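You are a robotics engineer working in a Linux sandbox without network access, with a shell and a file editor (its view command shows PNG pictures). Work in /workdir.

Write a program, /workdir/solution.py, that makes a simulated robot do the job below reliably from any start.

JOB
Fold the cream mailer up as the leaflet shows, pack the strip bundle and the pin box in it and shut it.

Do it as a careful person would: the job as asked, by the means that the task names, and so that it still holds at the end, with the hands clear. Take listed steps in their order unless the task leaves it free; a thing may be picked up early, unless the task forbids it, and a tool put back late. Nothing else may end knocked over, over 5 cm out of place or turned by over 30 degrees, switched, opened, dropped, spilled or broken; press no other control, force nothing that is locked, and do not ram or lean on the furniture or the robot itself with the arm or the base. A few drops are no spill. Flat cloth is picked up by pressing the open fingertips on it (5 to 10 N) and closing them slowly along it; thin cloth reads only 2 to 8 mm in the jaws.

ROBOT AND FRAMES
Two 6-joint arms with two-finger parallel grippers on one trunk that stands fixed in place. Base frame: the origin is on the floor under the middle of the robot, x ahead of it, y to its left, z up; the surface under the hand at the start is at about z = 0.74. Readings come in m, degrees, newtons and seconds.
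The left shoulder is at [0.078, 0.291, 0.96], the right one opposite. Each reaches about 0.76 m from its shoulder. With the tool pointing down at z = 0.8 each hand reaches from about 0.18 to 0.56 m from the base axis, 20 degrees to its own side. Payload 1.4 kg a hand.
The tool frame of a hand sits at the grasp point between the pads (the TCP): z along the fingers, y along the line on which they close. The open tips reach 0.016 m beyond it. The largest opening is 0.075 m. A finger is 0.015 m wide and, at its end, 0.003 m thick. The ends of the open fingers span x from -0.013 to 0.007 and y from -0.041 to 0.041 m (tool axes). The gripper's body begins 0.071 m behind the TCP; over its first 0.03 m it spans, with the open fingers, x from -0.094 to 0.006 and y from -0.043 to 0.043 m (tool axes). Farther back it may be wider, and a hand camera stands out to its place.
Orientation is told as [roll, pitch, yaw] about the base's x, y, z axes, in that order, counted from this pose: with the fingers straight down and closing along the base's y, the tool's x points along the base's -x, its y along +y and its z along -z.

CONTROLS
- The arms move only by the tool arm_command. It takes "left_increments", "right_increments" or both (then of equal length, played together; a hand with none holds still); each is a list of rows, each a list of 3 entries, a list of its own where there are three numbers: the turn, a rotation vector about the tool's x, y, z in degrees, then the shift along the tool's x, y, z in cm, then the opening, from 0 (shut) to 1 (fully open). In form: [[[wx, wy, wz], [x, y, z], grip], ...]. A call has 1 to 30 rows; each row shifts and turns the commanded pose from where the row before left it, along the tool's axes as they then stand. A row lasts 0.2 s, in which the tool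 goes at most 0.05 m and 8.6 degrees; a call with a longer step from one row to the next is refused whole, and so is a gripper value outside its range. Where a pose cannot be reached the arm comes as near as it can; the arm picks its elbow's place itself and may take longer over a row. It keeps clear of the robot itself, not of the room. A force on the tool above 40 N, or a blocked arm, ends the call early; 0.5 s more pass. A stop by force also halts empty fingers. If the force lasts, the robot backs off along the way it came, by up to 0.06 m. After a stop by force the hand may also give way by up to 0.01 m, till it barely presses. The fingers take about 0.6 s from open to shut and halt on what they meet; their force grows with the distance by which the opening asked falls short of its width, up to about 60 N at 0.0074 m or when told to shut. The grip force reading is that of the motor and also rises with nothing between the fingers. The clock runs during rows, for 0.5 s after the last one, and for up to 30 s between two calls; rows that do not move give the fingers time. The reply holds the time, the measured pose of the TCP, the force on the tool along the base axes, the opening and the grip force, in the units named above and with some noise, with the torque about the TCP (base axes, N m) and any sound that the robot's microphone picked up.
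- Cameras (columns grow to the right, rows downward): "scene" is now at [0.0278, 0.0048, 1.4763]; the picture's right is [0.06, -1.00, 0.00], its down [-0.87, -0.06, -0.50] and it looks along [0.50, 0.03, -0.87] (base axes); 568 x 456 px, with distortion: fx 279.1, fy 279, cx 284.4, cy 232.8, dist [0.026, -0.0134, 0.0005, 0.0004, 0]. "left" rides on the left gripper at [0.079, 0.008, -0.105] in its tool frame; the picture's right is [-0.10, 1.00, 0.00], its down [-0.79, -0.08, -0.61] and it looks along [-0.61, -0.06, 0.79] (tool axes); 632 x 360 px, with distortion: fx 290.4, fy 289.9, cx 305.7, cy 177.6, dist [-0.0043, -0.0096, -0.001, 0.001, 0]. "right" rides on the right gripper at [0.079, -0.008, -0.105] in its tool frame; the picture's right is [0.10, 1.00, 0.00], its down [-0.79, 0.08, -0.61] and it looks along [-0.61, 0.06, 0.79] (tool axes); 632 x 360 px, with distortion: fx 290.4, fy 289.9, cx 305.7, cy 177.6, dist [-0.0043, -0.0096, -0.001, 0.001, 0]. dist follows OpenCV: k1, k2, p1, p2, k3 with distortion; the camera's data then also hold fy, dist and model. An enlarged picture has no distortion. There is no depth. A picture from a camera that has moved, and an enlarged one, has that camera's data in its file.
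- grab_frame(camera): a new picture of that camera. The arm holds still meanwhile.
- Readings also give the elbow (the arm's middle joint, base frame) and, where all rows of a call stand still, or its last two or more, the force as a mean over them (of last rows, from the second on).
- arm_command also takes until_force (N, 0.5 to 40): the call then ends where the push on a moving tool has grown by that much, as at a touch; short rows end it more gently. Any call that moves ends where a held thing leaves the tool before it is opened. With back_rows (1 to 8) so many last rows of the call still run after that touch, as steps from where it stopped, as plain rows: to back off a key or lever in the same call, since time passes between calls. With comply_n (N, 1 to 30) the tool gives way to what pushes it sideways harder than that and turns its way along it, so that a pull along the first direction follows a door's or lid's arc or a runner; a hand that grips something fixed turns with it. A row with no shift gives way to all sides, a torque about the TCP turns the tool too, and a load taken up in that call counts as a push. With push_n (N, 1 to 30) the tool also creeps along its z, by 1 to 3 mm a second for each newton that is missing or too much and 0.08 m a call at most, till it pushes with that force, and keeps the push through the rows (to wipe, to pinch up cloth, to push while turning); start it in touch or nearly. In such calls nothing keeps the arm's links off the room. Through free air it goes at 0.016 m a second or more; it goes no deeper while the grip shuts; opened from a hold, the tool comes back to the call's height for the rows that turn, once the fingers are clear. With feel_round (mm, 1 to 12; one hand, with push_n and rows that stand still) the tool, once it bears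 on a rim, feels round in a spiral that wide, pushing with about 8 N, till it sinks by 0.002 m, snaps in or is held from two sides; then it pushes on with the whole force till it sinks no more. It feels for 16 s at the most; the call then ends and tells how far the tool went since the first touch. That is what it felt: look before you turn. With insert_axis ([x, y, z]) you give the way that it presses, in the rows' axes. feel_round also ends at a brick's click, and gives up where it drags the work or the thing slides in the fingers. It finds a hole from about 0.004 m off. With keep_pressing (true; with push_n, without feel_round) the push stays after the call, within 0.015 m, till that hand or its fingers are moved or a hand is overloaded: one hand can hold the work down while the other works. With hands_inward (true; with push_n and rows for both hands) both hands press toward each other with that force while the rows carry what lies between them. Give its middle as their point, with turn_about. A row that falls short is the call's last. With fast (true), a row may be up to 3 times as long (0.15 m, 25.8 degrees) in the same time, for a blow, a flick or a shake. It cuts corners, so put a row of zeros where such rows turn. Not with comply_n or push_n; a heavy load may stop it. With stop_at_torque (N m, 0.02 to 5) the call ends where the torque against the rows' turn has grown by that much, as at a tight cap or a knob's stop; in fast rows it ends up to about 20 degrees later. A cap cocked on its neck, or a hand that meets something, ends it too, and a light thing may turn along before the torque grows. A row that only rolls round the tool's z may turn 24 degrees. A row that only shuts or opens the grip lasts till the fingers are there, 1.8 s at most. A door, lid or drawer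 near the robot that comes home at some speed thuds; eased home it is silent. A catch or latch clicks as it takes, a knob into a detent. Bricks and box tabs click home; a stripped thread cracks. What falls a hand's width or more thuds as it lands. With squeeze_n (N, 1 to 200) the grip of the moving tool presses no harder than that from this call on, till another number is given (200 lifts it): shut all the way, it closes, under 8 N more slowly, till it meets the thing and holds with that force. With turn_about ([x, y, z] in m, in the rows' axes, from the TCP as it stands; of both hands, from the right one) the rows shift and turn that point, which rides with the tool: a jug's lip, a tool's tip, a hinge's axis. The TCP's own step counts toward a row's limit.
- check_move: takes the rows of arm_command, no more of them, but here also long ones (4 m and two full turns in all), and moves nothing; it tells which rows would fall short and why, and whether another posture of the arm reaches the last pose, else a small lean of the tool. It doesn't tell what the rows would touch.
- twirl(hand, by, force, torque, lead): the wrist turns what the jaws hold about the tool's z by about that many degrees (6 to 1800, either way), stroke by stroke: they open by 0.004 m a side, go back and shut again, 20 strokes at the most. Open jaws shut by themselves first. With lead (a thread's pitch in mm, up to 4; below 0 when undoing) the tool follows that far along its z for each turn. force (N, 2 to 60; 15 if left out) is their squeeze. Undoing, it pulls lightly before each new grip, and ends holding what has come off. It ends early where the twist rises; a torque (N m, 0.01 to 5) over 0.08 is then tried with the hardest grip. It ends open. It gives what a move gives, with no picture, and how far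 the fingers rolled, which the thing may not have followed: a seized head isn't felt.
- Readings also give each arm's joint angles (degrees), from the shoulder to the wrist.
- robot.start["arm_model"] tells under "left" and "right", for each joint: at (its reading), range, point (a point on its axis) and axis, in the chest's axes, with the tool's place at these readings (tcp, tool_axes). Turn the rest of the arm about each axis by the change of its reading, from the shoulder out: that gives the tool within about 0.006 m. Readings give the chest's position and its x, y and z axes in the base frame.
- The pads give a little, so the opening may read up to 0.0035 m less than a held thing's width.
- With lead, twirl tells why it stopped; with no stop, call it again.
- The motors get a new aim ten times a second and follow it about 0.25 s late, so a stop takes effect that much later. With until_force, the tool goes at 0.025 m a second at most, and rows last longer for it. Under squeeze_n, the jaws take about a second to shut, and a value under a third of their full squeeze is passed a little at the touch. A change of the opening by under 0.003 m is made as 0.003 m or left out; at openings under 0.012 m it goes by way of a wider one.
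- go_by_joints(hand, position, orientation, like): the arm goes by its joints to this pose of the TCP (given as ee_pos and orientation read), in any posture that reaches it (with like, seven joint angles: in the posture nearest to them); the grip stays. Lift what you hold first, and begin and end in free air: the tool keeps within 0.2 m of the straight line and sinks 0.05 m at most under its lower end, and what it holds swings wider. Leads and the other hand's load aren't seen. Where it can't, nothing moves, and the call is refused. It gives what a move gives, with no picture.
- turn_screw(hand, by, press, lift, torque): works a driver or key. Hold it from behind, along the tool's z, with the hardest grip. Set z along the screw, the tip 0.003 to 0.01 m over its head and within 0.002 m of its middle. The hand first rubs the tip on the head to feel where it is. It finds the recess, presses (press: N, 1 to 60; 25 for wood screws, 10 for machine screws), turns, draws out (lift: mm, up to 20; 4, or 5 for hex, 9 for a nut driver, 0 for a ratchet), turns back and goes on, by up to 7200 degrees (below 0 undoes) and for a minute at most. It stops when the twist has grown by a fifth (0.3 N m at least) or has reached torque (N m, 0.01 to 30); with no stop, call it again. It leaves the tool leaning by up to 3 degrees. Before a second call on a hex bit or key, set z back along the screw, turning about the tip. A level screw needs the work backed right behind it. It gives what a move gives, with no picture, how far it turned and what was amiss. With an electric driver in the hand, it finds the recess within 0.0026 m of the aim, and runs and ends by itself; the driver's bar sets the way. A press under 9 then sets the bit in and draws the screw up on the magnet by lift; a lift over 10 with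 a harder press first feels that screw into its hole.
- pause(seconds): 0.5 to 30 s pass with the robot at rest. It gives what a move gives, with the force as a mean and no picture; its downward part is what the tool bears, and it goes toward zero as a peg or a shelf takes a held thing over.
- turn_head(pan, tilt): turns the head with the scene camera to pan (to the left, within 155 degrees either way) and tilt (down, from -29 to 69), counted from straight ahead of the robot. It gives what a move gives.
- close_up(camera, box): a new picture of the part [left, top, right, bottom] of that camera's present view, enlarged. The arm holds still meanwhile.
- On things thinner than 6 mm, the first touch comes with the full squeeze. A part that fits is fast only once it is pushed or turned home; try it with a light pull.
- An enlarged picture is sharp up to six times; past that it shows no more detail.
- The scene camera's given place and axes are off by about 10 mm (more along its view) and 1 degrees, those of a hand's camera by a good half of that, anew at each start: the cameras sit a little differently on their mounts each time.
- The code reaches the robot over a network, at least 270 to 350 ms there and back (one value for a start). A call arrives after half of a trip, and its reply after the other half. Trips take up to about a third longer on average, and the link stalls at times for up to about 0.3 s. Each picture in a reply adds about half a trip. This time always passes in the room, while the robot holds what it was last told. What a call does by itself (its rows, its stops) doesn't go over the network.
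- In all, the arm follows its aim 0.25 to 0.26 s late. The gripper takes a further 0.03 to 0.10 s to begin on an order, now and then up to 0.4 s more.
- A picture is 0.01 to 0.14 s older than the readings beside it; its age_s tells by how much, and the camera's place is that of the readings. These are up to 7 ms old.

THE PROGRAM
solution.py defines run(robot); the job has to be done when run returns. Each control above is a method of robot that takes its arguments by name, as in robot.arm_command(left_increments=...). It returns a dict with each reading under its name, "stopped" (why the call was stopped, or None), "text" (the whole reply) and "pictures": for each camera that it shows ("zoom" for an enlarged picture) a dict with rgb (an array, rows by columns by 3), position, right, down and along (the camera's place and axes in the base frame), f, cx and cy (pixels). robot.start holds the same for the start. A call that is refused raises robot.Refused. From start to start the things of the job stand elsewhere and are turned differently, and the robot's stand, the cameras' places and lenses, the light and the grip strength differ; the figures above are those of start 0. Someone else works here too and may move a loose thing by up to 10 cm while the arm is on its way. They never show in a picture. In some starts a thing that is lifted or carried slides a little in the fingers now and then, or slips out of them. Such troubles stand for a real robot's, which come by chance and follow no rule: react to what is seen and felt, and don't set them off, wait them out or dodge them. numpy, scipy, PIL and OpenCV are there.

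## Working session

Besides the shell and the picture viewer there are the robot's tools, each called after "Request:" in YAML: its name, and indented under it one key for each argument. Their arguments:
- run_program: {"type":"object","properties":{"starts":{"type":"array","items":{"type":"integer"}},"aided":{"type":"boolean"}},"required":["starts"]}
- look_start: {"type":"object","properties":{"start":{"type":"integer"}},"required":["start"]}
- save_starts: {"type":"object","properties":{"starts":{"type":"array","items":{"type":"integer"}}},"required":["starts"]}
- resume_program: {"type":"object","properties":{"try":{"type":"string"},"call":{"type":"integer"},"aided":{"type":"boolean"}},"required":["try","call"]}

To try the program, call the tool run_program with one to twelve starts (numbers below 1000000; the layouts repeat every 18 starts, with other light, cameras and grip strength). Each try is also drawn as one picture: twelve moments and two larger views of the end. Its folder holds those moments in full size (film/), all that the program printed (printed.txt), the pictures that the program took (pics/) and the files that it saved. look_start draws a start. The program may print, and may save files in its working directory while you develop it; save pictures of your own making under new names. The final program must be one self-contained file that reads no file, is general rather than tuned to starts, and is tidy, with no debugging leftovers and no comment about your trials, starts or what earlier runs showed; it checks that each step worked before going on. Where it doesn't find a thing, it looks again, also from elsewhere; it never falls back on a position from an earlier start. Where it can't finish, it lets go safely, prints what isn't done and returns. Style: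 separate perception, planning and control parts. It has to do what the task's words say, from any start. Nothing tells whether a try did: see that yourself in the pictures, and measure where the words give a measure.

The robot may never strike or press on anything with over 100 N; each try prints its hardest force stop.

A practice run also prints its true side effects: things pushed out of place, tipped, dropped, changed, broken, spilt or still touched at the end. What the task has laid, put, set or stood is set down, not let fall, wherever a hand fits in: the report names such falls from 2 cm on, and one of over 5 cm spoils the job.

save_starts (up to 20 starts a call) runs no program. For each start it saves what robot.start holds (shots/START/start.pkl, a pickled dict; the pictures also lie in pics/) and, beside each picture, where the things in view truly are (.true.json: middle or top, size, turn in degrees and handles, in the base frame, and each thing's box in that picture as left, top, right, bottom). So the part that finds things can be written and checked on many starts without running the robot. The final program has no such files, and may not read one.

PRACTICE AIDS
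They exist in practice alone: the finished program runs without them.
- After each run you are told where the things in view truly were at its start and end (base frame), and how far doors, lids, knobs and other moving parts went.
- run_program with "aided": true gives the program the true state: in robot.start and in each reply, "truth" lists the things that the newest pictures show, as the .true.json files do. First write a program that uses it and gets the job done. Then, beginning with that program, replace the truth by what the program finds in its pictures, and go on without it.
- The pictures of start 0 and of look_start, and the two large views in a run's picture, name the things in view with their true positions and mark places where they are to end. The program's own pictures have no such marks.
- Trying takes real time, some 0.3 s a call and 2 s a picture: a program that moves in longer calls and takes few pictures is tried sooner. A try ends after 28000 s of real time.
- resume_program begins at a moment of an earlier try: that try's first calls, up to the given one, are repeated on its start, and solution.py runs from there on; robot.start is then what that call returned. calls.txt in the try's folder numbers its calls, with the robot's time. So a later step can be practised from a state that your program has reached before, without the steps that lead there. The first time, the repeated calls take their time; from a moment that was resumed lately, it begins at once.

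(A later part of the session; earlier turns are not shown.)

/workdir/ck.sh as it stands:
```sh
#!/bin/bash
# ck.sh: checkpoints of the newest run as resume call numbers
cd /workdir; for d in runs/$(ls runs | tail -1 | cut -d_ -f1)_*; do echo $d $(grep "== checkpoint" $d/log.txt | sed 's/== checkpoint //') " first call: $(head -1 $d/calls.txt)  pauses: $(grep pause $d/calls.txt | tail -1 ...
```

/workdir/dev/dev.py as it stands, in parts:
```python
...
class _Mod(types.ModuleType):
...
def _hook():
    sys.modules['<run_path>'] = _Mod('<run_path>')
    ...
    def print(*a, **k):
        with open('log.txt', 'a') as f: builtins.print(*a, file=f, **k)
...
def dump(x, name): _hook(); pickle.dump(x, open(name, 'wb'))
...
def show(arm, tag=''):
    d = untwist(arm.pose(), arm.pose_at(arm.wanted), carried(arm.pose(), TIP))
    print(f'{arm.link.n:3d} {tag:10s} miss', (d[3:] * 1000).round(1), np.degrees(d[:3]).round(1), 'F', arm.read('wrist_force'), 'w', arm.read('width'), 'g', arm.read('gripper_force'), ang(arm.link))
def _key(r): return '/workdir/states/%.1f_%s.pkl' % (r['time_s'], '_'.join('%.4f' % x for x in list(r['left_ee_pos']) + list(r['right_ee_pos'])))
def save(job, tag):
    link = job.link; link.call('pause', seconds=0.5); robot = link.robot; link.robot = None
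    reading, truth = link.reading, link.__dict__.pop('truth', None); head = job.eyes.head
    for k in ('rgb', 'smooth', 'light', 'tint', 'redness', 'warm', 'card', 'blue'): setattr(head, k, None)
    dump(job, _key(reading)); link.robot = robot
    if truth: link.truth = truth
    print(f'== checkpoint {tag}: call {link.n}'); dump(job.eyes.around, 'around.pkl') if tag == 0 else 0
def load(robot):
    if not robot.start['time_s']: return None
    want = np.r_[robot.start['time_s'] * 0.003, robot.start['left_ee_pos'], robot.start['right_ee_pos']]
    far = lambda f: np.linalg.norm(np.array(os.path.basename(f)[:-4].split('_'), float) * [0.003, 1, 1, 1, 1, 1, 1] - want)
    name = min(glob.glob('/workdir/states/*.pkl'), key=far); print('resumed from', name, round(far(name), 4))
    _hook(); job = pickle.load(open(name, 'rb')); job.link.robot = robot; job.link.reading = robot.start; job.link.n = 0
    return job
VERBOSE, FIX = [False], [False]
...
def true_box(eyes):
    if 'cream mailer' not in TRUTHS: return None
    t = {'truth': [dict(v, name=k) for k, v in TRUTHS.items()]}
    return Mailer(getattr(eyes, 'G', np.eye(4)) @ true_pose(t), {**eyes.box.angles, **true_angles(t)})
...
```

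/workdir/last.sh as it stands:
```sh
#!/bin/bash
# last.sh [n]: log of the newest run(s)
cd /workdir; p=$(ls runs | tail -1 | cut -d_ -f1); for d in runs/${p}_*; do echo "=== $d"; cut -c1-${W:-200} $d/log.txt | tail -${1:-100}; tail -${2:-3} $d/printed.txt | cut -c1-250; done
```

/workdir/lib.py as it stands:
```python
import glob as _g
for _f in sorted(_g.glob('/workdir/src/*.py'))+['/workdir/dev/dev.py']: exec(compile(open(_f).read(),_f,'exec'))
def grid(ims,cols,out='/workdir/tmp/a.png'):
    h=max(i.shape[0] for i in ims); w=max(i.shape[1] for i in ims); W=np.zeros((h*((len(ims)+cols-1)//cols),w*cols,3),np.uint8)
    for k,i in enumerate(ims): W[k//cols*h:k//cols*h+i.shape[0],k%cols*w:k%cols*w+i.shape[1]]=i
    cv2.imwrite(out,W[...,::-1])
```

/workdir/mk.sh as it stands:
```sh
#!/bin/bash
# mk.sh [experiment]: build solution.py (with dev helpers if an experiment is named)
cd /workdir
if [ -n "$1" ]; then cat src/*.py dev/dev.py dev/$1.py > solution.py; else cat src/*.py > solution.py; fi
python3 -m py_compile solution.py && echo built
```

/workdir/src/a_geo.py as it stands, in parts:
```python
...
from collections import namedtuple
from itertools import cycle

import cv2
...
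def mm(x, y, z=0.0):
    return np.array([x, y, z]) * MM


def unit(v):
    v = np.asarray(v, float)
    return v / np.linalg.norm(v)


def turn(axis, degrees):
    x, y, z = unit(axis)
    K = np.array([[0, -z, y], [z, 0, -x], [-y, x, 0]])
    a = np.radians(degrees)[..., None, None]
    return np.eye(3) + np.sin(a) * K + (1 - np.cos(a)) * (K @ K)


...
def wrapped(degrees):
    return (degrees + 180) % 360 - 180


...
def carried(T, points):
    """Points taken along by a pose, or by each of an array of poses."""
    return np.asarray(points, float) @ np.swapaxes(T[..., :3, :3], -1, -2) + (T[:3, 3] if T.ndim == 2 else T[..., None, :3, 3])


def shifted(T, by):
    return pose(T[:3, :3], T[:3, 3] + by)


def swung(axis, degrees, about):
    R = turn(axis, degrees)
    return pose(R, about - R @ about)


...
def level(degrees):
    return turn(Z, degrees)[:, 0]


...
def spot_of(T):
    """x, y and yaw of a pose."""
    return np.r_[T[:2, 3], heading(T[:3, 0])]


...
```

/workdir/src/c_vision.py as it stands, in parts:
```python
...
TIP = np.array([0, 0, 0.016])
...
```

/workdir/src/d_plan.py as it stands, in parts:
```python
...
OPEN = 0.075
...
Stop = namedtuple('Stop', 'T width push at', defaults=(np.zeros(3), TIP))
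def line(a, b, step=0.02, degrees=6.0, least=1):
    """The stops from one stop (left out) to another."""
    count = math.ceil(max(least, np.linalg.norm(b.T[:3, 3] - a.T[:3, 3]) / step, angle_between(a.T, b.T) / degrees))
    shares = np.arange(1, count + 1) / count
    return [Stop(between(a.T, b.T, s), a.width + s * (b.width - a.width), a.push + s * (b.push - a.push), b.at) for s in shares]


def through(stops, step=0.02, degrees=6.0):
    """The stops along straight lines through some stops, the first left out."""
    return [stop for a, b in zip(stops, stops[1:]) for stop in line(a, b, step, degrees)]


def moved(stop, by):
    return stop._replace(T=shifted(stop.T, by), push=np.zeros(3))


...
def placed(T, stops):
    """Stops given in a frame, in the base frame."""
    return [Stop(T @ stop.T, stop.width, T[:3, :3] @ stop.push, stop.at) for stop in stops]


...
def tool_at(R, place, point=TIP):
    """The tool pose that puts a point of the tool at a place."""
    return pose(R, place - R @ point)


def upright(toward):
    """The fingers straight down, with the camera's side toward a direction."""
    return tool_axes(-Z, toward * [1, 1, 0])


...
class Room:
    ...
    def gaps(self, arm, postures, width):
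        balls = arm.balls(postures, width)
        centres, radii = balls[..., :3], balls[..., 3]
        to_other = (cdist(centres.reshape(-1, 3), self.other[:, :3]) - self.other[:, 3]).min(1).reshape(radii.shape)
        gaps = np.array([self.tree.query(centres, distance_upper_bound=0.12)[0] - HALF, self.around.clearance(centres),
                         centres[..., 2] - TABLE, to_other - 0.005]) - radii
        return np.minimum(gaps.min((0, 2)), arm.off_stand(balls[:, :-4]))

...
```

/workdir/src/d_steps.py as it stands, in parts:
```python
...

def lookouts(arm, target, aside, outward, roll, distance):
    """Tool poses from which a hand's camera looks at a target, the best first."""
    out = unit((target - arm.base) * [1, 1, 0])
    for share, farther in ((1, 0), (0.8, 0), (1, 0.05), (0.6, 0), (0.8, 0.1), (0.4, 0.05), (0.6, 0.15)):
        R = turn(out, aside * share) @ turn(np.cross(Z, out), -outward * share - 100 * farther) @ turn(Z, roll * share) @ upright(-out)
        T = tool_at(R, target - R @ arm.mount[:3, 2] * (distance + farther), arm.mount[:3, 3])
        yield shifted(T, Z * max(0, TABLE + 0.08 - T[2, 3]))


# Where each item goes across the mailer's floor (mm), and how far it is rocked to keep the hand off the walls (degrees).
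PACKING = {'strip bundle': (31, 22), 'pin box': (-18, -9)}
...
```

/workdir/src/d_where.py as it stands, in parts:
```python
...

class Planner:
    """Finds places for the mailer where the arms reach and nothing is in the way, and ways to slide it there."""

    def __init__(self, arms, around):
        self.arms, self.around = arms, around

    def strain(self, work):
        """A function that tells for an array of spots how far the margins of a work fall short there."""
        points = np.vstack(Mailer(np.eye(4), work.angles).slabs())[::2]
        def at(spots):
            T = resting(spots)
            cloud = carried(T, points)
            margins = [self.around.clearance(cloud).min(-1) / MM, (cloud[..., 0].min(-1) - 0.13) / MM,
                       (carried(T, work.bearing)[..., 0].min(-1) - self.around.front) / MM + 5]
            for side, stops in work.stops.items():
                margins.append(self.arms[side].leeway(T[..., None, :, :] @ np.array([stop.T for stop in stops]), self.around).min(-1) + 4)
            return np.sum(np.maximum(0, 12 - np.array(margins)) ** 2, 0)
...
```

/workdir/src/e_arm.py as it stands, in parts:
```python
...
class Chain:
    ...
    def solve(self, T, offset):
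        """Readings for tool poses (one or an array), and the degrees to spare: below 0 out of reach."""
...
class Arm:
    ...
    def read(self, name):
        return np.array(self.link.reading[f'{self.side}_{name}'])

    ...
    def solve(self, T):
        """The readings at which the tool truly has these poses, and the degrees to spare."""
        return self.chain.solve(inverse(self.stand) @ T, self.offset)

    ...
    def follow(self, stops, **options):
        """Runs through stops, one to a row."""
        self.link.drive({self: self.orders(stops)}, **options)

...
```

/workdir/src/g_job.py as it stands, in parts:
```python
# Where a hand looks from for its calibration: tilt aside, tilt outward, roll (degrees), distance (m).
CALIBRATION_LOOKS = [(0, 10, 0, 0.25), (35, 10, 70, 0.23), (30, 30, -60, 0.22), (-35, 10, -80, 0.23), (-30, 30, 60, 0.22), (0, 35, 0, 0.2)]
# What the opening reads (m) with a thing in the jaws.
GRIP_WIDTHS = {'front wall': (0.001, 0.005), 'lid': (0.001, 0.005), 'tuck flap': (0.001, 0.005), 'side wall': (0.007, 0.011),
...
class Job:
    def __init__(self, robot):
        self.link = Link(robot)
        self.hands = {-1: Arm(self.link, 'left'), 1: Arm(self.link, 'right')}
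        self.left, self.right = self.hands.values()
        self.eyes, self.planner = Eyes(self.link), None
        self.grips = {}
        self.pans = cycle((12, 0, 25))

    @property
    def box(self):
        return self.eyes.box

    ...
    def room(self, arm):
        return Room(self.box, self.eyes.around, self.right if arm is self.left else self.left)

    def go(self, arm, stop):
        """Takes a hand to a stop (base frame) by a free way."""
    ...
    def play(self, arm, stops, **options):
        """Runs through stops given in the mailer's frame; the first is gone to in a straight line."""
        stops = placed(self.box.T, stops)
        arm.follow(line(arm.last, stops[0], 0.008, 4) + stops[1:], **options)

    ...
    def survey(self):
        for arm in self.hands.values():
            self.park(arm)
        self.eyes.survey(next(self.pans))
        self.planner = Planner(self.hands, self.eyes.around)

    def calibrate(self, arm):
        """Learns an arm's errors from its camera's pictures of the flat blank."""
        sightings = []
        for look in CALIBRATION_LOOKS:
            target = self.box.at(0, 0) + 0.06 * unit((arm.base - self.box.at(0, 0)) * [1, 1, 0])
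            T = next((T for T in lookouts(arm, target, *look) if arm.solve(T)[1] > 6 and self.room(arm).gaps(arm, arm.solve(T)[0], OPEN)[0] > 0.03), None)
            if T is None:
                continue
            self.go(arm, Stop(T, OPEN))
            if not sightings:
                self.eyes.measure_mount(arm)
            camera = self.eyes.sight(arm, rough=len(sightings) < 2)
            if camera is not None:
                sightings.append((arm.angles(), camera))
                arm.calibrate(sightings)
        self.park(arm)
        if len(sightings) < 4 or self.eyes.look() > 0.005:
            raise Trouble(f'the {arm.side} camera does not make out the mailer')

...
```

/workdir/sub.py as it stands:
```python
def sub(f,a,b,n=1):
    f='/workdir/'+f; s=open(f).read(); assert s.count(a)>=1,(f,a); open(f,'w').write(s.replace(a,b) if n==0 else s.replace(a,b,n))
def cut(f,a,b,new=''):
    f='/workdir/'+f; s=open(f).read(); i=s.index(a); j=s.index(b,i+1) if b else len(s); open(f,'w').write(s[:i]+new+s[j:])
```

```bash
cd /workdir && cat >> lib.py <<'E'
def state(run,k):
    """the job as pickled at checkpoint k of a run"""
    d=glob.glob(f'/workdir/runs/{run}*')[0]; L=open(d+'/log.txt').read()
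    n=re.search(rf'checkpoint {k}: call \d+ (\S+)',L)
    _hook(); return pickle.load(open('/workdir/states/'+n.group(1),'rb'))
E
python3 - <<'E'
from sub import *
sub('dev/dev.py',"print(f'== checkpoint {tag}: call {link.n}'); dump(job.eyes.around, 'around.pkl') if tag == 0 else 0","print(f'== checkpoint {tag}: call {link.n}', os.path.basename(_key(reading)))")
sub('last.sh','$d/log.txt |',"$d/log.txt | sed 's/ [^ ]*pkl$//' | grep -v '^== ch' |")
sub('ck.sh',"sed 's/== checkpoint //'","sed 's/== checkpoint //; s/ [^ ]*pkl$//; s/ call //'")
E
ls states; cat runs/060_start7/calls.txt | cut -c1-80; cat > tmp/c1.py <<'E'
from lib import *
for f in sorted(glob.glob('states/*')):
    job=pickle.load(open(f,'rb')); self=job; arm=job.left; print(f[:20],spot_of(job.box.T))
    for look in CALIBRATION_LOOKS:
        target = self.box.at(0, 0) + 0.06 * unit((arm.base - self.box.at(0, 0)) * [1, 1, 0])
        print([(round(float(arm.solve(T)[1])),round(1000*self.room(arm).gaps(arm, arm.solve(T)[0], OPEN)[0])) for T in lookouts(arm, target, *look)])
E
python3 tmp/c1.py
```

```text
10.0_0.1996_0.5064_0.9995_0.2024_-0.5047_0.9997.pkl
10.3_0.2031_0.5050_0.9966_0.2032_-0.5056_1.0013.pkl
10.7_0.2001_0.5045_1.0003_0.2035_-0.5064_1.0017.pkl
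12.2_0.2006_0.5032_0.9974_0.2009_-0.5030_0.9996.pkl
1 3.2 s arm_command
2 6.1 s arm_command
3 7.4 s turn_head
4 7.8 s grab_frame
5 8.5 s close_up
6 10.3 s pause
7 14.4 s arm_command
8 14.8 s grab_frame
9 15.3 s grab_frame
10 22.7 s arm_command
11 23.9 s arm_command
12 24.3 s grab_frame
13 31.6 s arm_command
14 32.9 s arm_command
15 33.2 s close_up
states/10.0_0.1996_0 [ 0.4   0.19 60.04]
[(31, -74), (33, -65), (21, -113), (36, -55), (17, -120), (30, -111), (17, -104)]
[(16, -4), (36, -2), (5, -24), (45, -13), (11, -28), (34, -74), (14, -94)]
[(18, -51), (23, -62), (7, -110), (28, -61), (4, -106), (22, -117), (6, -115)]
[(7, 25), (28, 9), (-3, 28), (47, -2), (6, 0), (37, -55), (11, -56)]
[(17, -55), (22, -65), (5, -120), (28, -63), (2, -110), (21, -118), (5, -104)]
[(12, -116), (19, -119), (-1, -104), (26, -89), (-2, -100), (20, -114), (-6, -107)]
states/10.3_0.2031_0 [  0.43   0.18 -85.96]
[(39, -40), (42, -31), (27, -118), (45, -22), (21, -119), (37, -90), (19, -103)]
[(21, 32), (40, 17), (11, -16), (47, 15), (18, -12), (41, -43), (24, -83)]
[(24, -25), (30, -32), (12, -95), (36, -29), (7, -106), (29, -84), (6, -116)]
[(11, 48), (31, 36), (2, 47), (46, 26), (12, 17), (45, -24), (19, -41)]
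[(23, -31), (29, -37), (10, -88), (35, -32), (4, -107), (28, -84), (3, -116)]
[(19, -104), (26, -80), (4, -119), (34, -53), (0, -103), (27, -86), (-1, -102)]
states/10.7_0.2001_0 [  0.3    0.15 -85.85]
[(16, -117), (19, -111), (12, -106), (21, -107), (14, -107), (18, -105), (-34, -109)]
[(5, -34), (27, -53), (-10, -56), (30, -72), (-7, -58), (22, -107), (-11, -97)]
[(8, -101), (11, -113), (2, -117), (15, -106), (4, -100), (10, -101), (-21, -118)]
[(-3, -20), (19, -42), (-16, -6), (33, -61), (-10, -26), (24, -120), (-10, -68)]
[(8, -103), (11, -112), (2, -114), (15, -106), (3, -109), (10, -105), (8, -113)]
[(1, -104), (7, -108), (-9, -107), (13, -107), (-23, -112), (8, -110), (-51, -112)]
states/12.2_0.2006_0 [   0.32    0.16 -126.1 ]
[(19, -108), (21, -109), (13, -120), (24, -119), (14, -103), (20, -119), (-13, -118)]
[(7, -24), (29, -46), (-7, -49), (32, -63), (-4, -58), (23, -107), (-7, -100)]
[(9, -94), (12, -116), (3, -119), (17, -120), (4, -114), (12, -115), (-31, -107)]
[(-1, -11), (21, -32), (-13, 1), (36, -49), (-7, -21), (27, -106), (-6, -66)]
[(9, -97), (12, -118), (2, -113), (16, -118), (3, -120), (11, -118), (6, -102)]
[(2, -112), (8, -111), (-2, -119), (15, -113), (0, -116), (10, -108), (-45, -109)]/workdir/tmp/c1.py:3: DeprecationWarning: Pickle, copy, and deepcopy support will be removed from itertools in Python 3.14.
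  job=pickle.load(open(f,'rb')); self=job; arm=job.left; print(f[:20],spot_of(job.box.T))
```

```bash
cd /workdir && python3 - <<'E'
from sub import *
cut('src/d_steps.py','def lookouts(','# Where each item goes')
sub('src/d_where.py','''class Planner:''','''def lookouts(arm, mailer, room, count=6):
    """Tool poses, as unlike each other as may be, from which a hand's camera looks at the flat blank."""
    out = unit((mailer.at(0, 0) - arm.base) * [1, 1, 0])
    draws = np.random.default_rng(0).uniform((-40, -20, -85, 0.19, -0.06, -0.03), (40, 45, 85, 0.27, 0.06, 0.12), (800, 6))
    R = turn(out, draws[:, 0]) @ turn(np.cross(Z, out), -draws[:, 1]) @ turn(Z, draws[:, 2]) @ upright(-out)
    sight = R @ arm.mount[:3, 2]
    T = tool_at(R, carried(mailer.T, draws[:, 4:] @ np.eye(3)[:2]) - sight * draws[:, 3:4], arm.mount[:3, 3])
    q, spare = arm.solve(T)
    good = np.flatnonzero((spare > 8) & (sight[:, 2] < -0.55) & (room.gaps(arm, q, OPEN) > 0.035))
    chosen = list(good[np.argsort(sight[good, 2] - draws[good, 3] + 0.002 * np.abs(draws[good, 2]))[:1]])
    while 0 < len(chosen) < min(count, len(good)):
        chosen.append(good[cdist(q[good] * [1, 1, 1, 1, 1, 0.5], q[chosen] * [1, 1, 1, 1, 1, 0.5]).min(1).argmax()])
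    return T[chosen[:1] + sorted(chosen[1:], key=lambda k: q[k, 5])]


class Planner:''')
cut('src/g_job.py','# Where a hand looks from','# What the opening')
cut('src/g_job.py','        for look in CALIBRATION_LOOKS:','            self.go(arm, Stop(T, OPEN))','        for T in lookouts(arm, self.box, self.room(arm)):\n')
sub('src/g_job.py',"        self.pans = cycle((12, 0, 25))\n","        self.pans = [12, 0, 25]\n")
sub('src/g_job.py',"        self.eyes.survey(next(self.pans))\n","        self.pans.append(self.pans.pop(0))\n        self.eyes.survey(self.pans[-1])\n")
sub('src/a_geo.py',"from itertools import cycle\n","")
E
cat > tmp/c1.py <<'E'
from lib import *
for f in sorted(glob.glob('states/*')):
    job=pickle.load(open(f,'rb')); print(f[:20],spot_of(job.box.T))
    for arm in job.link.arms: print(arm.solve(lookouts(arm,job.box,job.room(arm)))[0].round().astype(int).tolist())
E
python3 tmp/c1.py 2>&1 | grep -v -i "deprec\|pickle"; rm states/*; ./mk.sh s1
```

```text
states/10.0_0.1996_0 [ 0.4   0.19 60.04]
[[15, 34, 96, 70, 79, -8], [42, 28, 120, 34, 115, -56], [41, 57, 71, 80, 120, -42], [-16, 28, 119, 39, 51, 20], [-1, 58, 71, 77, 59, 22], [28, 25, 111, 42, 105, 78]]
[[64, 63, 46, 69, 117, -23], [65, 39, 101, 5, 107, -58], [61, 52, 68, 46, 83, -49], [57, 49, 70, 51, 88, 49], [42, 70, 47, 43, 53, 63], [50, 41, 96, 14, 57, 83]]
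states/10.3_0.2031_0 [  0.43   0.18 -85.96]
[[20, 37, 90, 68, 101, 10], [33, 31, 127, -21, 125, -95], [-3, 25, 117, 33, 73, -86], [6, 61, 50, 78, 84, -83], [7, 66, 49, 74, 66, 44], [-6, 30, 122, 20, 52, 52]]
[[52, 61, 53, 46, 115, -86], [60, 43, 105, -13, 115, -81], [56, 44, 83, 38, 103, -4], [37, 63, 47, 63, 68, 13], [32, 52, 79, 28, 48, 63], [56, 64, 42, 61, 98, 73]]
states/10.7_0.2001_0 [  0.3    0.15 -85.85]
[[11, 32, 100, 70, 85, -23], [20, 26, 112, 36, 97, -96], [50, 26, 120, 38, 125, -1], [-15, 26, 127, 33, 44, 12], [41, 49, 72, 77, 104, 25], [39, 23, 113, 53, 89, 91]]
[[69, 62, 55, 66, 123, -65], [45, 47, 77, 49, 70, -99], [53, 24, 122, 3, 88, -82], [59, 41, 85, 45, 94, 43], [40, 62, 55, 61, 48, 53], [31, 39, 113, -3, 45, 78]]
states/12.2_0.2006_0 [   0.32    0.16 -126.1 ]
[[12, 41, 84, 76, 83, -20], [54, 24, 121, 36, 132, -48], [45, 54, 70, 75, 125, -28], [10, 27, 119, 37, 54, -3], [32, 49, 70, 72, 91, 83], [48, 22, 111, 45, 100, 103]]
[[46, 54, 58, 73, 84, -12], [50, 41, 86, 40, 79, -86], [55, 28, 121, -6, 98, -71], [69, 57, 65, 44, 123, -65], [37, 31, 117, 14, 47, 59], [62, 45, 78, 42, 83, 86]]
built
```

Request:
run_program:
  starts: [2]
  aided: true

```text
start 2: the program ran to its end; ended at 162 s after 95 calls; force stops 0; side effects: none; picture: runs/061_start2/film.png
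truly, at the start (base frame, m): cream mailer middle [0.408, 0.201, 0.741], turned 61.0 degrees; strip bundle middle [0.37, -0.144, 0.756], turned 113.0 degrees; cream mailer inside top [0.404, 0.203, 0.743], turned 61.0 degrees; pin box middle [0.453, -0.108, 0.756], turned 106.0 degrees; cream mailer back wall middle [0.333, 0.244, 0.741], turned to -0.0 degrees (shut 90.0, open 0.0); cream mailer left back ear middle [0.278, 0.143, 0.741], turned to 0.0 degrees (shut 90.0, open 0.0); cream mailer left outer wall middle [0.347, 0.094, 0.741], turned to -0.0 degrees (shut 90.0, open 0.0); cream mailer left wall top middle [0.331, 0.066, 0.741], turned to 0.0 degrees (shut 90.0, open 0.0); cream mailer front wall middle [0.482, 0.159, 0.741], turned to 0.0 degrees (shut 90.0, open 0.0); cream mailer lid middle [0.259, 0.285, 0.741], turned to -0.0 degrees (shut 90.0, open 0.0); cream mailer left front ear middle [0.425, 0.06, 0.741], turned to -0.0 degrees (shut 90.0, open 0.0); cream mailer left lid wing middle [0.208, 0.195, 0.741], turned to 0.0 degrees (shut 90.0, open 0.0); cream mailer left inner wall middle [0.315, 0.037, 0.741], turned to 0.0 degrees (shut 90.0, open 0.0); cream mailer right back ear middle [0.39, 0.343, 0.741], turned to 0.0 degrees (shut 90.0, open 0.0); cream mailer right outer wall middle [0.468, 0.308, 0.741], turned to -0.0 degrees (shut 90.0, open 0.0); cream mailer right lid wing middle [0.31, 0.376, 0.741], turned to 0.0 degrees (shut 90.0, open 0.0)
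truly, at the end (base frame, m): cream mailer middle [0.428, 0.182, 0.742], turned 55.0 degrees; strip bundle middle [0.37, -0.144, 0.756], turned 113.0 degrees; cream mailer inside top [0.425, 0.185, 0.743], turned 55.0 degrees; pin box middle [0.453, -0.108, 0.756], turned 106.0 degrees; cream mailer back wall middle [0.357, 0.232, 0.742], turned to 0.0 degrees (shut 90.0, open 0.0); cream mailer front wall middle [0.498, 0.133, 0.742], turned to 0.2 degrees (shut 90.0, open 0.0); cream mailer right outer wall middle [0.498, 0.283, 0.742], turned to 0.0 degrees (shut 90.0, open 0.0); cream mailer right back ear middle [0.424, 0.325, 0.742], turned to 0.0 degrees (shut 90.0, open 0.0); cream mailer right front ear middle [0.563, 0.228, 0.742], turned to 0.0 degrees (shut 90.0, open 0.0); cream mailer right wall top middle [0.517, 0.31, 0.742], turned to -0.0 degrees (shut 90.0, open 0.0); cream mailer left outer wall middle [0.358, 0.081, 0.742], turned to 0.0 degrees (shut 90.0, open 0.0); cream mailer left back ear middle [0.293, 0.137, 0.742], turned to 0.0 degrees (shut 90.0, open 0.0); cream mailer lid middle [0.288, 0.28, 0.742], turned to -0.0 degrees (shut 90.0, open 0.0); cream mailer left front ear middle [0.432, 0.04, 0.742], turned to 0.0 degrees (shut 90.0, open 0.0); cream mailer right inner wall middle [0.536, 0.337, 0.742], turned to -0.0 degrees (shut 90.0, open 0.0); cream mailer left wall top middle [0.339, 0.055, 0.742], turned to 0.0 degrees (shut 90.0, open 0.0)
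truly, parts that move: cream mailer back wall turns from 90 (shut) to 0 (open) degrees: -0 at the start, -0 to -0 on the way, 0 at the end; cream mailer left back ear turns from 90 (shut) to 0 (open) degrees: 0 at the start, 0 to 0 on the way, 0 at the end; cream mailer left outer wall turns from 90 (shut) to 0 (open) degrees: -0 at the start, -0 to 0.2 on the way, 0 at the end; cream mailer left wall top turns from 90 (shut) to 0 (open) degrees: 0 at the start, 0 to 0 on the way, 0 at the end; cream mailer front wall turns from 90 (shut) to 0 (open) degrees: 0 at the start, 0 to 0.2 on the way, 0.2 at the end; cream mailer lid turns from 90 (shut) to 0 (open) degrees: -0 at the start, -0 to -0 on the way, -0 at the end; cream mailer left front ear turns from 90 (shut) to 0 (open) degrees: -0 at the start, -0 to -0 on the way, 0 at the end; cream mailer left lid wing turns from 90 (shut) to 0 (open) degrees: 0 at the start, 0 to 0 on the way, 0 at the end
```

```bash
cd /workdir && ./last.sh
```

```text
=== runs/061_start2
--- 0 find the mailer and the things to pack  t=0
survey [(228, 278)] [ 0.4   0.19 60.02] front 0.184 [(7, 3, 0, 2), (4, 4, 0, 1)]
--- 1 calibrate the left arm  t=10
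 21  look - 251/282 moved 1 err [-0.   0.5  0.2]  | 
   cal left [-0.2  0.3  1.8  1.7 -0.4  0.7] [  0.3  -0.5   0.    7.7 -13.3   3.4]
--- 2 slide the blank within reach  t=41
     place [0.438, 0.194, -13.282] 0 strain 0
 25  look l 146/175 100/102 moved 2 err [-0.1  1.5  0.8]  | 
 26 l lay_blan miss [-2.1 -2.9 -1.9] [-0.6  0.2 -0.3] F [-3.1  0.4 15.2] w 0.07 g 0.0  | [0.408, 0.201, 0.741] 61.0 t0
 28 l lay_blan miss [ 2.   2.9 -0.4] [ 0.9 -0.3  0.1] F [ 0.8 -0.9 -3. ] w 0.07 g 0.0  | [0.41, 0.201, 0.742] 60.0 t0
 30  look l 153/159 45/57 moved 137 err [0.7 1.4 0.2]  | 
 33  look l 158/186 71/74 moved 2 err [0.6 0.5 0.4]  | 
 34 l lay_blan miss [-1.  -1.1 -2.6] [-0.3 -0.1  0.3] F [ 1.1  0.5 13.8] w 0.07 g 0.0  | [0.41, 0.201, 0.741] 60.0 t0
 36 l lay_blan miss [ 1.   3.6 -0.6] [ 1.1 -0.4 -0.2] F [ 5.5 -2.5 -3.2] w 0.07 g 0.1  | [0.412, 0.197, 0.741] 60.0 t0
 38  look l 21/174 13/77 moved 126 err [ -9.8   9.8 -11.3]  | 
     FIXED
 41  look l 160/189 75/75 moved 3 err [0.2 2.3 0.2]  | 
 42 l lay_blan miss [-1.  -1.1 -2.6] [-0.2  0.1  0.3] F [-1.2 -0.2 13.5] w 0.07 g 0.2  | [0.412, 0.197, 0.741] 60.0 t0
 44 l lay_blan miss [ 0.9  0.8 -1.6] [ 0.4 -0.2 -0.2] F [ 1.2 -0.9 -3.1] w 0.07 g 0.1  | [0.416, 0.19, 0.742] 59.0 t0
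 46  look l 22/180 14/84 moved 113 err [-11.4  15.5  -9.2]  | 
     FIXED
 49  look l 149/176 97/99 moved 3 err [0.1 2.3 0.2]  | 
 50 l lay_blan miss [-2.  -1.5 -2.5] [-0.6  0.1  0.3] F [ 0.4 -0.5 14.5] w 0.07 g 0.0  | [0.416, 0.19, 0.741] 59.0 t0
 52 l lay_blan miss [ 0.7  1.9 -1.1] [ 0.4 -0.1  0. ] F [-1.5  1.4 -1.5] w 0.07 g 0.1  | [0.417, 0.184, 0.742] 58.0 t0
 54  look l 36/180 5/64 moved 127 err [-4.9  5.3 -7.4]  | 
     FIXED
 57  look l 156/186 73/75 moved 3 err [0.1 2.2 0.4]  | 
 58 l lay_blan miss [-0.7 -1.2 -2.9] [-0.3  0.1  0.2] F [ 0.  -0.5 12.2] w 0.07 g 0.0  | [0.417, 0.184, 0.741] 58.0 t0
 60 l lay_blan miss [-0.1  1.5 -0.8] [ 0.5 -0.3  0. ] F [ 0.6 -0.3 -3.2] w 0.07 g 0.1  | [0.421, 0.182, 0.742] 57.0 t0
 62  look l 31/182 15/77 moved 127 err [-7.1  6.5 -8.8]  | 
     FIXED
 65  look l 159/179 98/100 moved 3 err [0.3 0.7 0.9]  | 
 66 l lay_blan miss [-0.8 -1.9 -2.3] [-0.3  0.1  0.3] F [-3.6  1.3 13.7] w 0.07 g 0.1  | [0.421, 0.182, 0.741] 57.0 t0
 68 l lay_blan miss [-0.4 -0.  -1.4] [-0.1  0.1  0. ] F [ 0.1 -0.1 -1.8] w 0.07 g 0.1  | [0.422, 0.182, 0.742] 57.0 t0
 70  look l 165/173 48/59 moved 129 err [-0.1  1.6  0.1]  | 
 73  look l 153/172 96/102 moved 2 err [-0.   1.6  0.6]  | 
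 74 l lay_blan miss [-2.1 -2.6 -2.4] [-0.4  0.2  0.1] F [-1.3  1.3 13.6] w 0.07 g 0.0  | [0.422, 0.182, 0.741] 57.0 t0
 76 l lay_blan miss [-1.  -1.4 -1.7] [-0.3 -0.1  0. ] F [ 1.2 -1.2 -2.8] w 0.07 g 0.0  | [0.424, 0.181, 0.741] 56.0 t0
 78  look l 168/175 48/60 moved 136 err [0.7 1.4 1. ]  | 
 81  look l 159/177 97/101 moved 2 err [0.8 0.7 1.4]  | 
 82 l lay_blan miss [-1.9 -3.5 -2.7] [-0.3  0.2 -0. ] F [ 1.2  1.  14.2] w 0.07 g 0.1  | [0.424, 0.181, 0.741] 56.0 t0
 84 l lay_blan miss [-0.4 -0.6 -0.9] [-0.2  0.3  0.4] F [-0.4  0.2 -2.3] w 0.07 g 0.1  | [0.425, 0.181, 0.742] 56.0 t0
 86  look l 169/175 44/58 moved 136 err [0.5 1.5 0.9]  | 
 89  look l 158/172 97/100 moved 2 err [0.5 0.9 0. ]  | 
 90 l lay_blan miss [-1.6 -2.4 -2.3] [-0.2  0.2  0.1] F [ 1.4  0.1 14.3] w 0.07 g 0.0  | [0.425, 0.181, 0.741] 56.0 t0
 92 l lay_blan miss [ 0.  -2.3 -2.1] [-0.6 -0.   0.1] F [ 0.9  0.1 -3.1] w 0.07 g 0.1  | [0.428, 0.182, 0.742] 55.0 t0
 94  look l 187/194 51/62 moved 132 err [0.5 1.8 1.2]  | 
TROUBLE the blank does not slide ['steps:1880', 'lay_blank:1549']
      | [0.428, 0.182, 0.742] 55.0 t0 [0.07, 0.075]
```

```bash
cd /workdir && ./ck.sh; cat > dev/x1.py <<'E'
def run(robot):
    job=load(robot); L=job.left; FIX[0]=True; job.eyes.look()
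    out=unit((job.box.at(0,0)-L.base)*[1,1,0]); side=np.cross(Z,out)
    for force,tilt,w,d in ((3,0,.07,out),(7,0,.07,-out),(12,0,.07,side),(6,20,.07,-out),(6,-20,.07,out),(6,0,0.004,-side),(6,30,0.07,out)):
        c=job.box.at(0,0,1.5); R=turn(side,-tilt)@upright(-out); at=TIP+X*(.006 if tilt>0 else -.007 if tilt<0 else 0)
        st=lambda s,f,h=0: Stop(tool_at(R,c+d*s+Z*h,at),w,-f*Z+(0.3*f*d if s>0 else 0),at)
        job.go(L,st(0,0,.03)); L.follow(line(st(0,0,.03),st(0,0),.008)+[st(0,force/2),st(0,force),st(0,force)]); print('---',force,tilt,w,d); show(L,'down')
        L.follow([st(s,force) for s in np.linspace(.003,.02,4)]); show(L,'20')
        L.follow([st(s,force) for s in np.linspace(.025,.04,3)]); show(L,'40')
        L.follow([st(.04,0),st(.04,0,.01),st(.04,0,.03)]); job.eyes.look(); fix=true_box(job.eyes); job.box.T=fix.T
E
./mk.sh x1
```

```text
runs/061_start2 0:6 1:22  first call: 1 3.1 s arm_command  pauses: 6 22 
built
```

Request:
resume_program:
  try: "061_start2"
  call: 22
  aided: true

```text
start 2: the program ran to its end; ended at 109 s after 43 calls; force stops 0; side effects: none; picture: runs/062_start2/film.png
truly, at the start (base frame, m): cream mailer middle [0.408, 0.201, 0.741], turned 61.0 degrees; strip bundle middle [0.37, -0.144, 0.756], turned 113.0 degrees; cream mailer inside top [0.404, 0.203, 0.743], turned 61.0 degrees; pin box middle [0.453, -0.108, 0.756], turned 106.0 degrees; cream mailer back wall middle [0.333, 0.244, 0.741], turned to -0.0 degrees (shut 90.0, open 0.0); cream mailer left back ear middle [0.278, 0.143, 0.741], turned to 0.0 degrees (shut 90.0, open 0.0); cream mailer left outer wall middle [0.347, 0.094, 0.741], turned to -0.0 degrees (shut 90.0, open 0.0); cream mailer left wall top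 middle [0.331, 0.066, 0.741], turned to 0.0 degrees (shut 90.0, open 0.0); cream mailer front wall middle [0.482, 0.159, 0.741], turned to 0.0 degrees (shut 90.0, open 0.0); cream mailer lid middle [0.259, 0.285, 0.741], turned to -0.0 degrees (shut 90.0, open 0.0); cream mailer left front ear middle [0.425, 0.06, 0.741], turned to -0.0 degrees (shut 90.0, open 0.0); cream mailer left lid wing middle [0.208, 0.195, 0.741], turned to 0.0 degrees (shut 90.0, open 0.0); cream mailer left inner wall middle [0.315, 0.037, 0.741], turned to 0.0 degrees (shut 90.0, open 0.0); cream mailer right back ear middle [0.39, 0.343, 0.741], turned to 0.0 degrees (shut 90.0, open 0.0); cream mailer right outer wall middle [0.468, 0.308, 0.741], turned to -0.0 degrees (shut 90.0, open 0.0); cream mailer right lid wing middle [0.31, 0.376, 0.741], turned to 0.0 degrees (shut 90.0, open 0.0)
truly, at the end (base frame, m): cream mailer middle [0.446, 0.201, 0.741], turned 61.0 degrees; strip bundle middle [0.37, -0.144, 0.756], turned 113.0 degrees; cream mailer inside top [0.443, 0.203, 0.743], turned 61.0 degrees; pin box middle [0.453, -0.108, 0.756], turned 106.0 degrees; cream mailer front wall middle [0.522, 0.16, 0.742], turned to 0.1 degrees (shut 90.0, open 0.0); cream mailer back wall middle [0.371, 0.243, 0.741], turned to -0.0 degrees (shut 90.0, open 0.0); cream mailer right outer wall middle [0.506, 0.309, 0.742], turned to 0.0 degrees (shut 90.0, open 0.0); cream mailer left outer wall middle [0.387, 0.093, 0.742], turned to 0.0 degrees (shut 90.0, open 0.0); cream mailer right front ear middle [0.576, 0.261, 0.742], turned to 0.0 degrees (shut 90.0, open 0.0); cream mailer left front ear middle [0.465, 0.06, 0.742], turned to 0.0 degrees (shut 90.0, open 0.0); cream mailer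 right back ear middle [0.427, 0.342, 0.742], turned to 0.2 degrees (shut 90.0, open 0.0); cream mailer left back ear middle [0.317, 0.141, 0.742], turned to 0.2 degrees (shut 90.0, open 0.0); cream mailer right wall top middle [0.521, 0.338, 0.742], turned to 0.0 degrees (shut 90.0, open 0.0); cream mailer left wall top middle [0.371, 0.064, 0.742], turned to 0.0 degrees (shut 90.0, open 0.0); cream mailer lid middle [0.297, 0.283, 0.742], turned to 0.0 degrees (shut 90.0, open 0.0); cream mailer right inner wall middle [0.537, 0.366, 0.742], turned to 0.0 degrees (shut 90.0, open 0.0)
truly, parts that move: cream mailer back wall turns from 90 (shut) to 0 (open) degrees: -0 at the start, -0 to -0 on the way, -0 at the end; cream mailer left back ear turns from 90 (shut) to 0 (open) degrees: 0 at the start, 0 to 0.2 on the way, 0.2 at the end; cream mailer left outer wall turns from 90 (shut) to 0 (open) degrees: -0 at the start, -0 to -0 on the way, 0 at the end; cream mailer left wall top turns from 90 (shut) to 0 (open) degrees: 0 at the start, 0 to 0 on the way, 0 at the end; cream mailer front wall turns from 90 (shut) to 0 (open) degrees: 0 at the start, 0 to 0.1 on the way, 0.1 at the end; cream mailer lid turns from 90 (shut) to 0 (open) degrees: -0 at the start, -0 to -0 on the way, 0 at the end; cream mailer left front ear turns from 90 (shut) to 0 (open) degrees: -0 at the start, -0 to -0 on the way, 0 at the end; cream mailer left lid wing turns from 90 (shut) to 0 (open) degrees: 0 at the start, 0 to 0 on the way, 0 at the end
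```

```bash
cd /workdir && ./last.sh | grep -v look
```

```text
=== runs/062_start2
resumed from /workdir/states/41.0_0.2108_0.5160_1.0071_0.2009_-0.5019_0.9994.pkl 0.0004
--- 3 0 0.07 [ 0.95 -0.32  0.  ]
  3 down       miss [-1.3 -3.  -1.2] [-0.7  0.1 -0.4] F [-2.   0.   5.9] w 0.07 g 0.0  | [0.408, 0.201, 0.741] 61.0 t0
  4 20         miss [-9.   0.3 -0.6] [-0.   1.8 -0.1] F [-8.   2.7  5.2] w 0.07 g 0.1  | [0.415, 0.2, 0.741] 60.0 t0
  5 40         miss [-5.  -0.4 -1.1] [-0.1  1.3  0.2] F [-8.2  2.4  2.7] w 0.07 g 0.0  | [0.428, 0.196, 0.741] 60.0 t0
--- 7 0 0.07 [-0.95  0.32 -0.  ]
  9 down       miss [-1.  -1.4 -2.1] [-0.4 -0.  -0.1] F [ 1.  -0.8  8.6] w 0.07 g 0.1  | [0.428, 0.196, 0.741] 60.0 t0
 10 20         miss [ 6.5 -3.8 -0.9] [-0.7 -1.5 -0.8] F [ 7.6 -2.9  4. ] w 0.07 g 0.0  | [0.421, 0.199, 0.741] 60.0 t0
 11 40         miss [ 8.9 -4.3 -0.5] [-0.8 -2.  -0.9] F [ 7.6 -3.5  3.7] w 0.07 g 0.1  | [0.411, 0.203, 0.741] 60.0 t0
--- 12 0 0.07 [ 0.32  0.95 -0.  ]
 15 down       miss [ 0.3 -0.8 -2.9] [-0.2 -0.2 -0.6] F [ 0.  -1.  12.6] w 0.07 g 0.0  | [0.411, 0.203, 0.741] 60.0 t0
 16 20         miss [ 1.  -2.8 -3. ] [-0.  -0.2  0. ] F [-4.9 -4.5 11. ] w 0.0695 g 0.1  | [0.416, 0.215, 0.741] 61.0 t0
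 17 40         miss [ 1.3 -2.8 -3.1] [ 0.2 -0.3 -0.2] F [-5.1 -4.7 12.4] w 0.0698 g 0.0  | [0.422, 0.229, 0.741] 62.0 t0
--- 6 20 0.07 [-0.95  0.32 -0.  ]
 21 down       miss [-3.  -0.7 -1.7] [0.1 0.3 0.1] F [-3.4  0.8  7.9] w 0.07 g 0.1  | [0.422, 0.229, 0.741] 62.0 t0
 22 20         miss [ 3.1 -2.2 -0.2] [-0.1 -0.9 -0.6] F [ 4.5 -2.8  2.4] w 0.07 g 0.0  | [0.415, 0.232, 0.741] 62.0 t0
 23 40         miss [ 3.  -1.9 -0.2] [-0.  -0.8 -0.4] F [ 4.7 -2.8  2.1] w 0.07 g 0.0  | [0.407, 0.235, 0.741] 62.0 t0
--- 6 -20 0.07 [ 0.95 -0.32  0.  ]
 27 down       miss [ 0.9 -0.4 -2.4] [-0.1 -0.6  0.3] F [ 2.9 -0.9  7.3] w 0.07 g 0.1  | [0.406, 0.236, 0.741] 62.0 t0
 28 20         miss [-3.4  1.3 -2.3] [0.1 0.5 0.2] F [-6.9  3.1  5. ] w 0.07 g 0.0  | [0.416, 0.233, 0.741] 62.0 t0
 29 40         miss [-3.6  1.  -2.7] [ 0.   0.4 -0.1] F [-8.4  3.1  4.4] w 0.07 g 0.2  | [0.428, 0.228, 0.741] 62.0 t0
--- 6 0 0.004 [-0.32 -0.95  0.  ]
 33 down       miss [-1.1  0.2 -2.5] [-0.2 -0.  -0. ] F [1.7 0.3 8.2] w 0.0043 g 0.1  | [0.429, 0.228, 0.741] 63.0 t0
 34 20         miss [ 1.8  3.7 -1.8] [ 0.4 -0.4  0.1] F [3.4 2.6 6.1] w 0.004 g 0.0  | [0.427, 0.22, 0.741] 62.0 t0
 35 40         miss [ 2.  -0.8 -1.2] [ 0.1 -0.7 -0.1] F [1.6 1.9 3.5] w 0.0043 g 0.1  | [0.423, 0.207, 0.741] 61.0 t0
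     FIXED
--- 6 30 0.07 [ 0.95 -0.32  0.  ]
 39 down       miss [-2.3 -0.2 -1.3] [-0.   0.3 -0.2] F [-0.8 -0.3  9.9] w 0.0703 g 0.0  | [0.423, 0.206, 0.741] 61.0 t0
 40 20         miss [-8.6  4.4 -0.8] [0.9 1.8 0.2] F [-5.7  3.1  6.7] w 0.0703 g 0.1  | [0.433, 0.205, 0.741] 61.0 t0
 41 40         miss [-9.5  5.4 -1.3] [1.  2.  0.3] F [-9.2  3.1  9.9] w 0.0703 g 0.1  | [0.446, 0.201, 0.741] 61.0 t0
```

```bash
cd /workdir && cat > dev/x1.py <<'E'
def run(robot):
    job=load(robot); L=job.left; FIX[0]=False
    def sync(): job.eyes.look(); job.box.T=true_box(job.eyes).T; return job.box.T.copy()
    def trial(tag,x,y,spin,w,force,da,shift,rows,about=(0,50)):
        T0=sync(); g=lambda f: Stop(tool_at(upright(level(spin)),mm(x,y,1.5)),w,-f*Z)
        way=np.array([shifted(swung(Z,da*s,job.box.at(*about))@T0,s*np.r_[shift,0]) for s in np.linspace(0,1,rows+1)])
        hover=moved(g(0),.03*Z); job.go(L,placed(T0,[hover])[0]); job.play(L,through([hover,g(0)],.01)+[g(force/3),g(force*2/3),g(force),g(force)])
        st=[placed(T,[g(force)])[0] for T in way]; d=np.diff([s.T[:3,3] for s in st],axis=0)
        L.follow([s._replace(push=s.push+.35*force*unit(e)) for s,e in zip(st[1:],d)]); show(L,tag); job.box.T=way[-1]
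        job.play(L,[g(force/2)]+through([g(0),hover],.015)); T1=sync()
        print('=====',tag,force,rows,'asked',da,((carried(way[-1],mm(x,y))-carried(T0,mm(x,y)))*1000)[:2].round(),'got',round(wrapped(spot_of(T1)[2]-spot_of(T0)[2]),1),((carried(T1,mm(x,y))-carried(T0,mm(x,y)))*1000)[:2].round())
    trial('floor slow',0,0,120,.07,12,0,(0,.05),25)
    trial('floor fast',0,0,120,.07,12,0,(0,-.05),5)
    trial('floor 20N',0,0,120,.07,20,0,(0,.05),12)
    trial('outer',-123,0,180,.074,12,-20,(0,0),14)
    trial('outer',-123,0,180,.074,6,20,(0,0),14)
    trial('inner',-187,0,180,.074,12,-20,(0,0),18)
    trial('ear',-116,86,150,.04,10,20,(0,0),14)
    trial('ear',-116,86,150,.04,4,-20,(0,0),14)
E
./mk.sh x1
```

```text
built
```

Request:
resume_program:
  try: "061_start2"
  call: 22
  aided: true

```text
start 2: the program ran to its end; ended at 128 s after 49 calls; force stops 0; side effects: none; picture: runs/063_start2/film.png
truly, at the start (base frame, m): cream mailer middle [0.408, 0.201, 0.741], turned 61.0 degrees; strip bundle middle [0.37, -0.144, 0.756], turned 113.0 degrees; cream mailer inside top [0.404, 0.203, 0.743], turned 61.0 degrees; pin box middle [0.453, -0.108, 0.756], turned 106.0 degrees; cream mailer back wall middle [0.333, 0.244, 0.741], turned to -0.0 degrees (shut 90.0, open 0.0); cream mailer left back ear middle [0.278, 0.143, 0.741], turned to 0.0 degrees (shut 90.0, open 0.0); cream mailer left outer wall middle [0.347, 0.094, 0.741], turned to -0.0 degrees (shut 90.0, open 0.0); cream mailer left wall top middle [0.331, 0.066, 0.741], turned to 0.0 degrees (shut 90.0, open 0.0); cream mailer front wall middle [0.482, 0.159, 0.741], turned to 0.0 degrees (shut 90.0, open 0.0); cream mailer lid middle [0.259, 0.285, 0.741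], turned to -0.0 degrees (shut 90.0, open 0.0); cream mailer left front ear middle [0.425, 0.06, 0.741], turned to -0.0 degrees (shut 90.0, open 0.0); cream mailer left lid wing middle [0.208, 0.195, 0.741], turned to 0.0 degrees (shut 90.0, open 0.0); cream mailer left inner wall middle [0.315, 0.037, 0.741], turned to 0.0 degrees (shut 90.0, open 0.0); cream mailer right back ear middle [0.39, 0.343, 0.741], turned to 0.0 degrees (shut 90.0, open 0.0); cream mailer right outer wall middle [0.468, 0.308, 0.741], turned to -0.0 degrees (shut 90.0, open 0.0); cream mailer right lid wing middle [0.31, 0.376, 0.741], turned to 0.0 degrees (shut 90.0, open 0.0)
truly, at the end (base frame, m): cream mailer middle [0.417, 0.248, 0.742], turned 54.0 degrees; strip bundle middle [0.37, -0.144, 0.756], turned 113.0 degrees; pin box middle [0.453, -0.108, 0.756], turned 106.0 degrees; cream mailer left back ear middle [0.281, 0.204, 0.742], turned to 0.0 degrees (shut 90.0, open 0.0); cream mailer left lid wing middle [0.218, 0.264, 0.742], turned to 0.1 degrees (shut 90.0, open 0.0); cream mailer left outer wall middle [0.345, 0.148, 0.742], turned to 0.0 degrees (shut 90.0, open 0.0); cream mailer left wall top middle [0.326, 0.121, 0.742], turned to -0.2 degrees (shut 90.0, open 0.0); cream mailer back wall middle [0.347, 0.298, 0.742], turned to -0.0 degrees (shut 90.0, open 0.0); cream mailer left inner wall middle [0.307, 0.095, 0.742], turned to 0.3 degrees (shut 90.0, open 0.0); cream mailer lid middle [0.279, 0.347, 0.742], turned to 0.0 degrees (shut 90.0, open 0.0); cream mailer left front ear middle [0.419, 0.105, 0.742], turned to 0.1 degrees (shut 90.0, open 0.0); cream mailer tuck flap middle [0.213, 0.395, 0.742], turned to -0.0 degrees (shut 90.0, open 0.0); cream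 mailer front wall middle [0.487, 0.198, 0.742], turned to 0.2 degrees (shut 90.0, open 0.0); cream mailer right back ear middle [0.415, 0.39, 0.742], turned to 0.1 degrees (shut 90.0, open 0.0); cream mailer right lid wing middle [0.339, 0.432, 0.742], turned to 0.4 degrees (shut 90.0, open 0.0); cream mailer right outer wall middle [0.489, 0.348, 0.742], turned to -0.0 degrees (shut 90.0, open 0.0)
truly, parts that move: cream mailer back wall turns from 90 (shut) to 0 (open) degrees: -0 at the start, -0 to 0.1 on the way, -0 at the end; cream mailer left back ear turns from 90 (shut) to 0 (open) degrees: 0 at the start, -0.1 to 0.3 on the way, 0 at the end; cream mailer left outer wall turns from 90 (shut) to 0 (open) degrees: -0 at the start, -0 to 0.1 on the way, 0 at the end; cream mailer left wall top turns from 90 (shut) to 0 (open) degrees: 0 at the start, -0.2 to 0.4 on the way, -0.2 at the end; cream mailer front wall turns from 90 (shut) to 0 (open) degrees: 0 at the start, 0 to 0.2 on the way, 0.2 at the end; cream mailer lid turns from 90 (shut) to 0 (open) degrees: -0 at the start, -0 to -0 on the way, 0 at the end; cream mailer left front ear turns from 90 (shut) to 0 (open) degrees: -0 at the start, -0 to 0.1 on the way, 0.1 at the end; cream mailer left lid wing turns from 90 (shut) to 0 (open) degrees: 0 at the start, 0 to 0.1 on the way, 0.1 at the end
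```

```bash
cd /workdir && ./last.sh | grep -v look
```

```text
=== runs/063_start2
resumed from /workdir/states/41.0_0.2108_0.5160_1.0071_0.2009_-0.5019_0.9994.pkl 0.0004
  4 floor slow miss [ 5.1 -1.1 -1.8] [ 0.5 -1.2 -0.4] F [ 2.8 -6.   9.9] w 0.0698 g 0.1  | [0.413, 0.239, 0.741] 63.0 t0
===== floor slow 12 25 asked 0 [ 0. 50.] got 3.0 [ 6. 38.]
 10 floor fast miss [ 2.6 -0.3 -2.5] [-0.3 -0.5  0.3] F [-3.2  4.8 11. ] w 0.07 g 0.9  | [0.415, 0.212, 0.741] 61.0 t0
===== floor fast 12 5 asked 0 [  0. -50.] got -3.0 [  2. -27.]
 16 floor 20N  miss [ 6.2  1.6 -2.8] [ 0.7 -1.5 -0.6] F [ 4.9 -7.4 16.4] w 0.07 g 0.9  | [0.419, 0.246, 0.741] 64.0 t0
===== floor 20N 20 12 asked 0 [ 0. 50.] got 3.0 [ 5. 34.]
 22 outer      miss [-3.3  1.  -1.3] [0.4 0.8 0.5] F [ 5.4 -2.2  8.4] w 0.0737 g 0.0  | [0.408, 0.237, 0.741] 48.0 t0
===== outer 12 14 asked -20 [-45.  12.] got -16.0 [-39.  11.]
 28 outer      miss [-0.8 -2.1 -1.5] [-0.2  0.3 -0.5] F [-5.1  0.5  4.7] w 0.074 g 0.0  | [0.423, 0.243, 0.741] 61.0 t0
===== outer 6 14 asked 20 [45. -9.] got 13.0 [ 37. -11.]
   # 34 left hand out of reach, approached as far as the arm can: row 15 (row 15: the arm would meet the robot's body; short by 0.003 m and 1.0 degrees)
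 34 inner      miss [ 7.6 -4.9 -1.5] [0.5 0.8 5.1] F [ 5.4 -3.6 11.1] w 0.0735 g 0.1  | [0.414, 0.238, 0.742] 49.0 t0
===== inner 12 18 asked -20 [-61.  28.] got -12.0 [-41.  18.]
 41 ear        miss [-6.9  3.  -0.4] [ 0.6  1.4 -0.8] F [-6.3  4.  10.3] w 0.0398 g 0.1  | [0.424, 0.242, 0.741] 63.0 t0
===== ear 10 14 asked 20 [ 28. -32.] got 14.0 [ 21. -30.]
 47 ear        miss [ 2.8 -2.   0.8] [-0.5 -0.7  0.2] F [ 5.  -3.3  3.2] w 0.0398 g 0.0  | [0.417, 0.248, 0.742] 54.0 t0
===== ear 4 14 asked -20 [-24.  35.] got -9.0 [-15.  27.]
```

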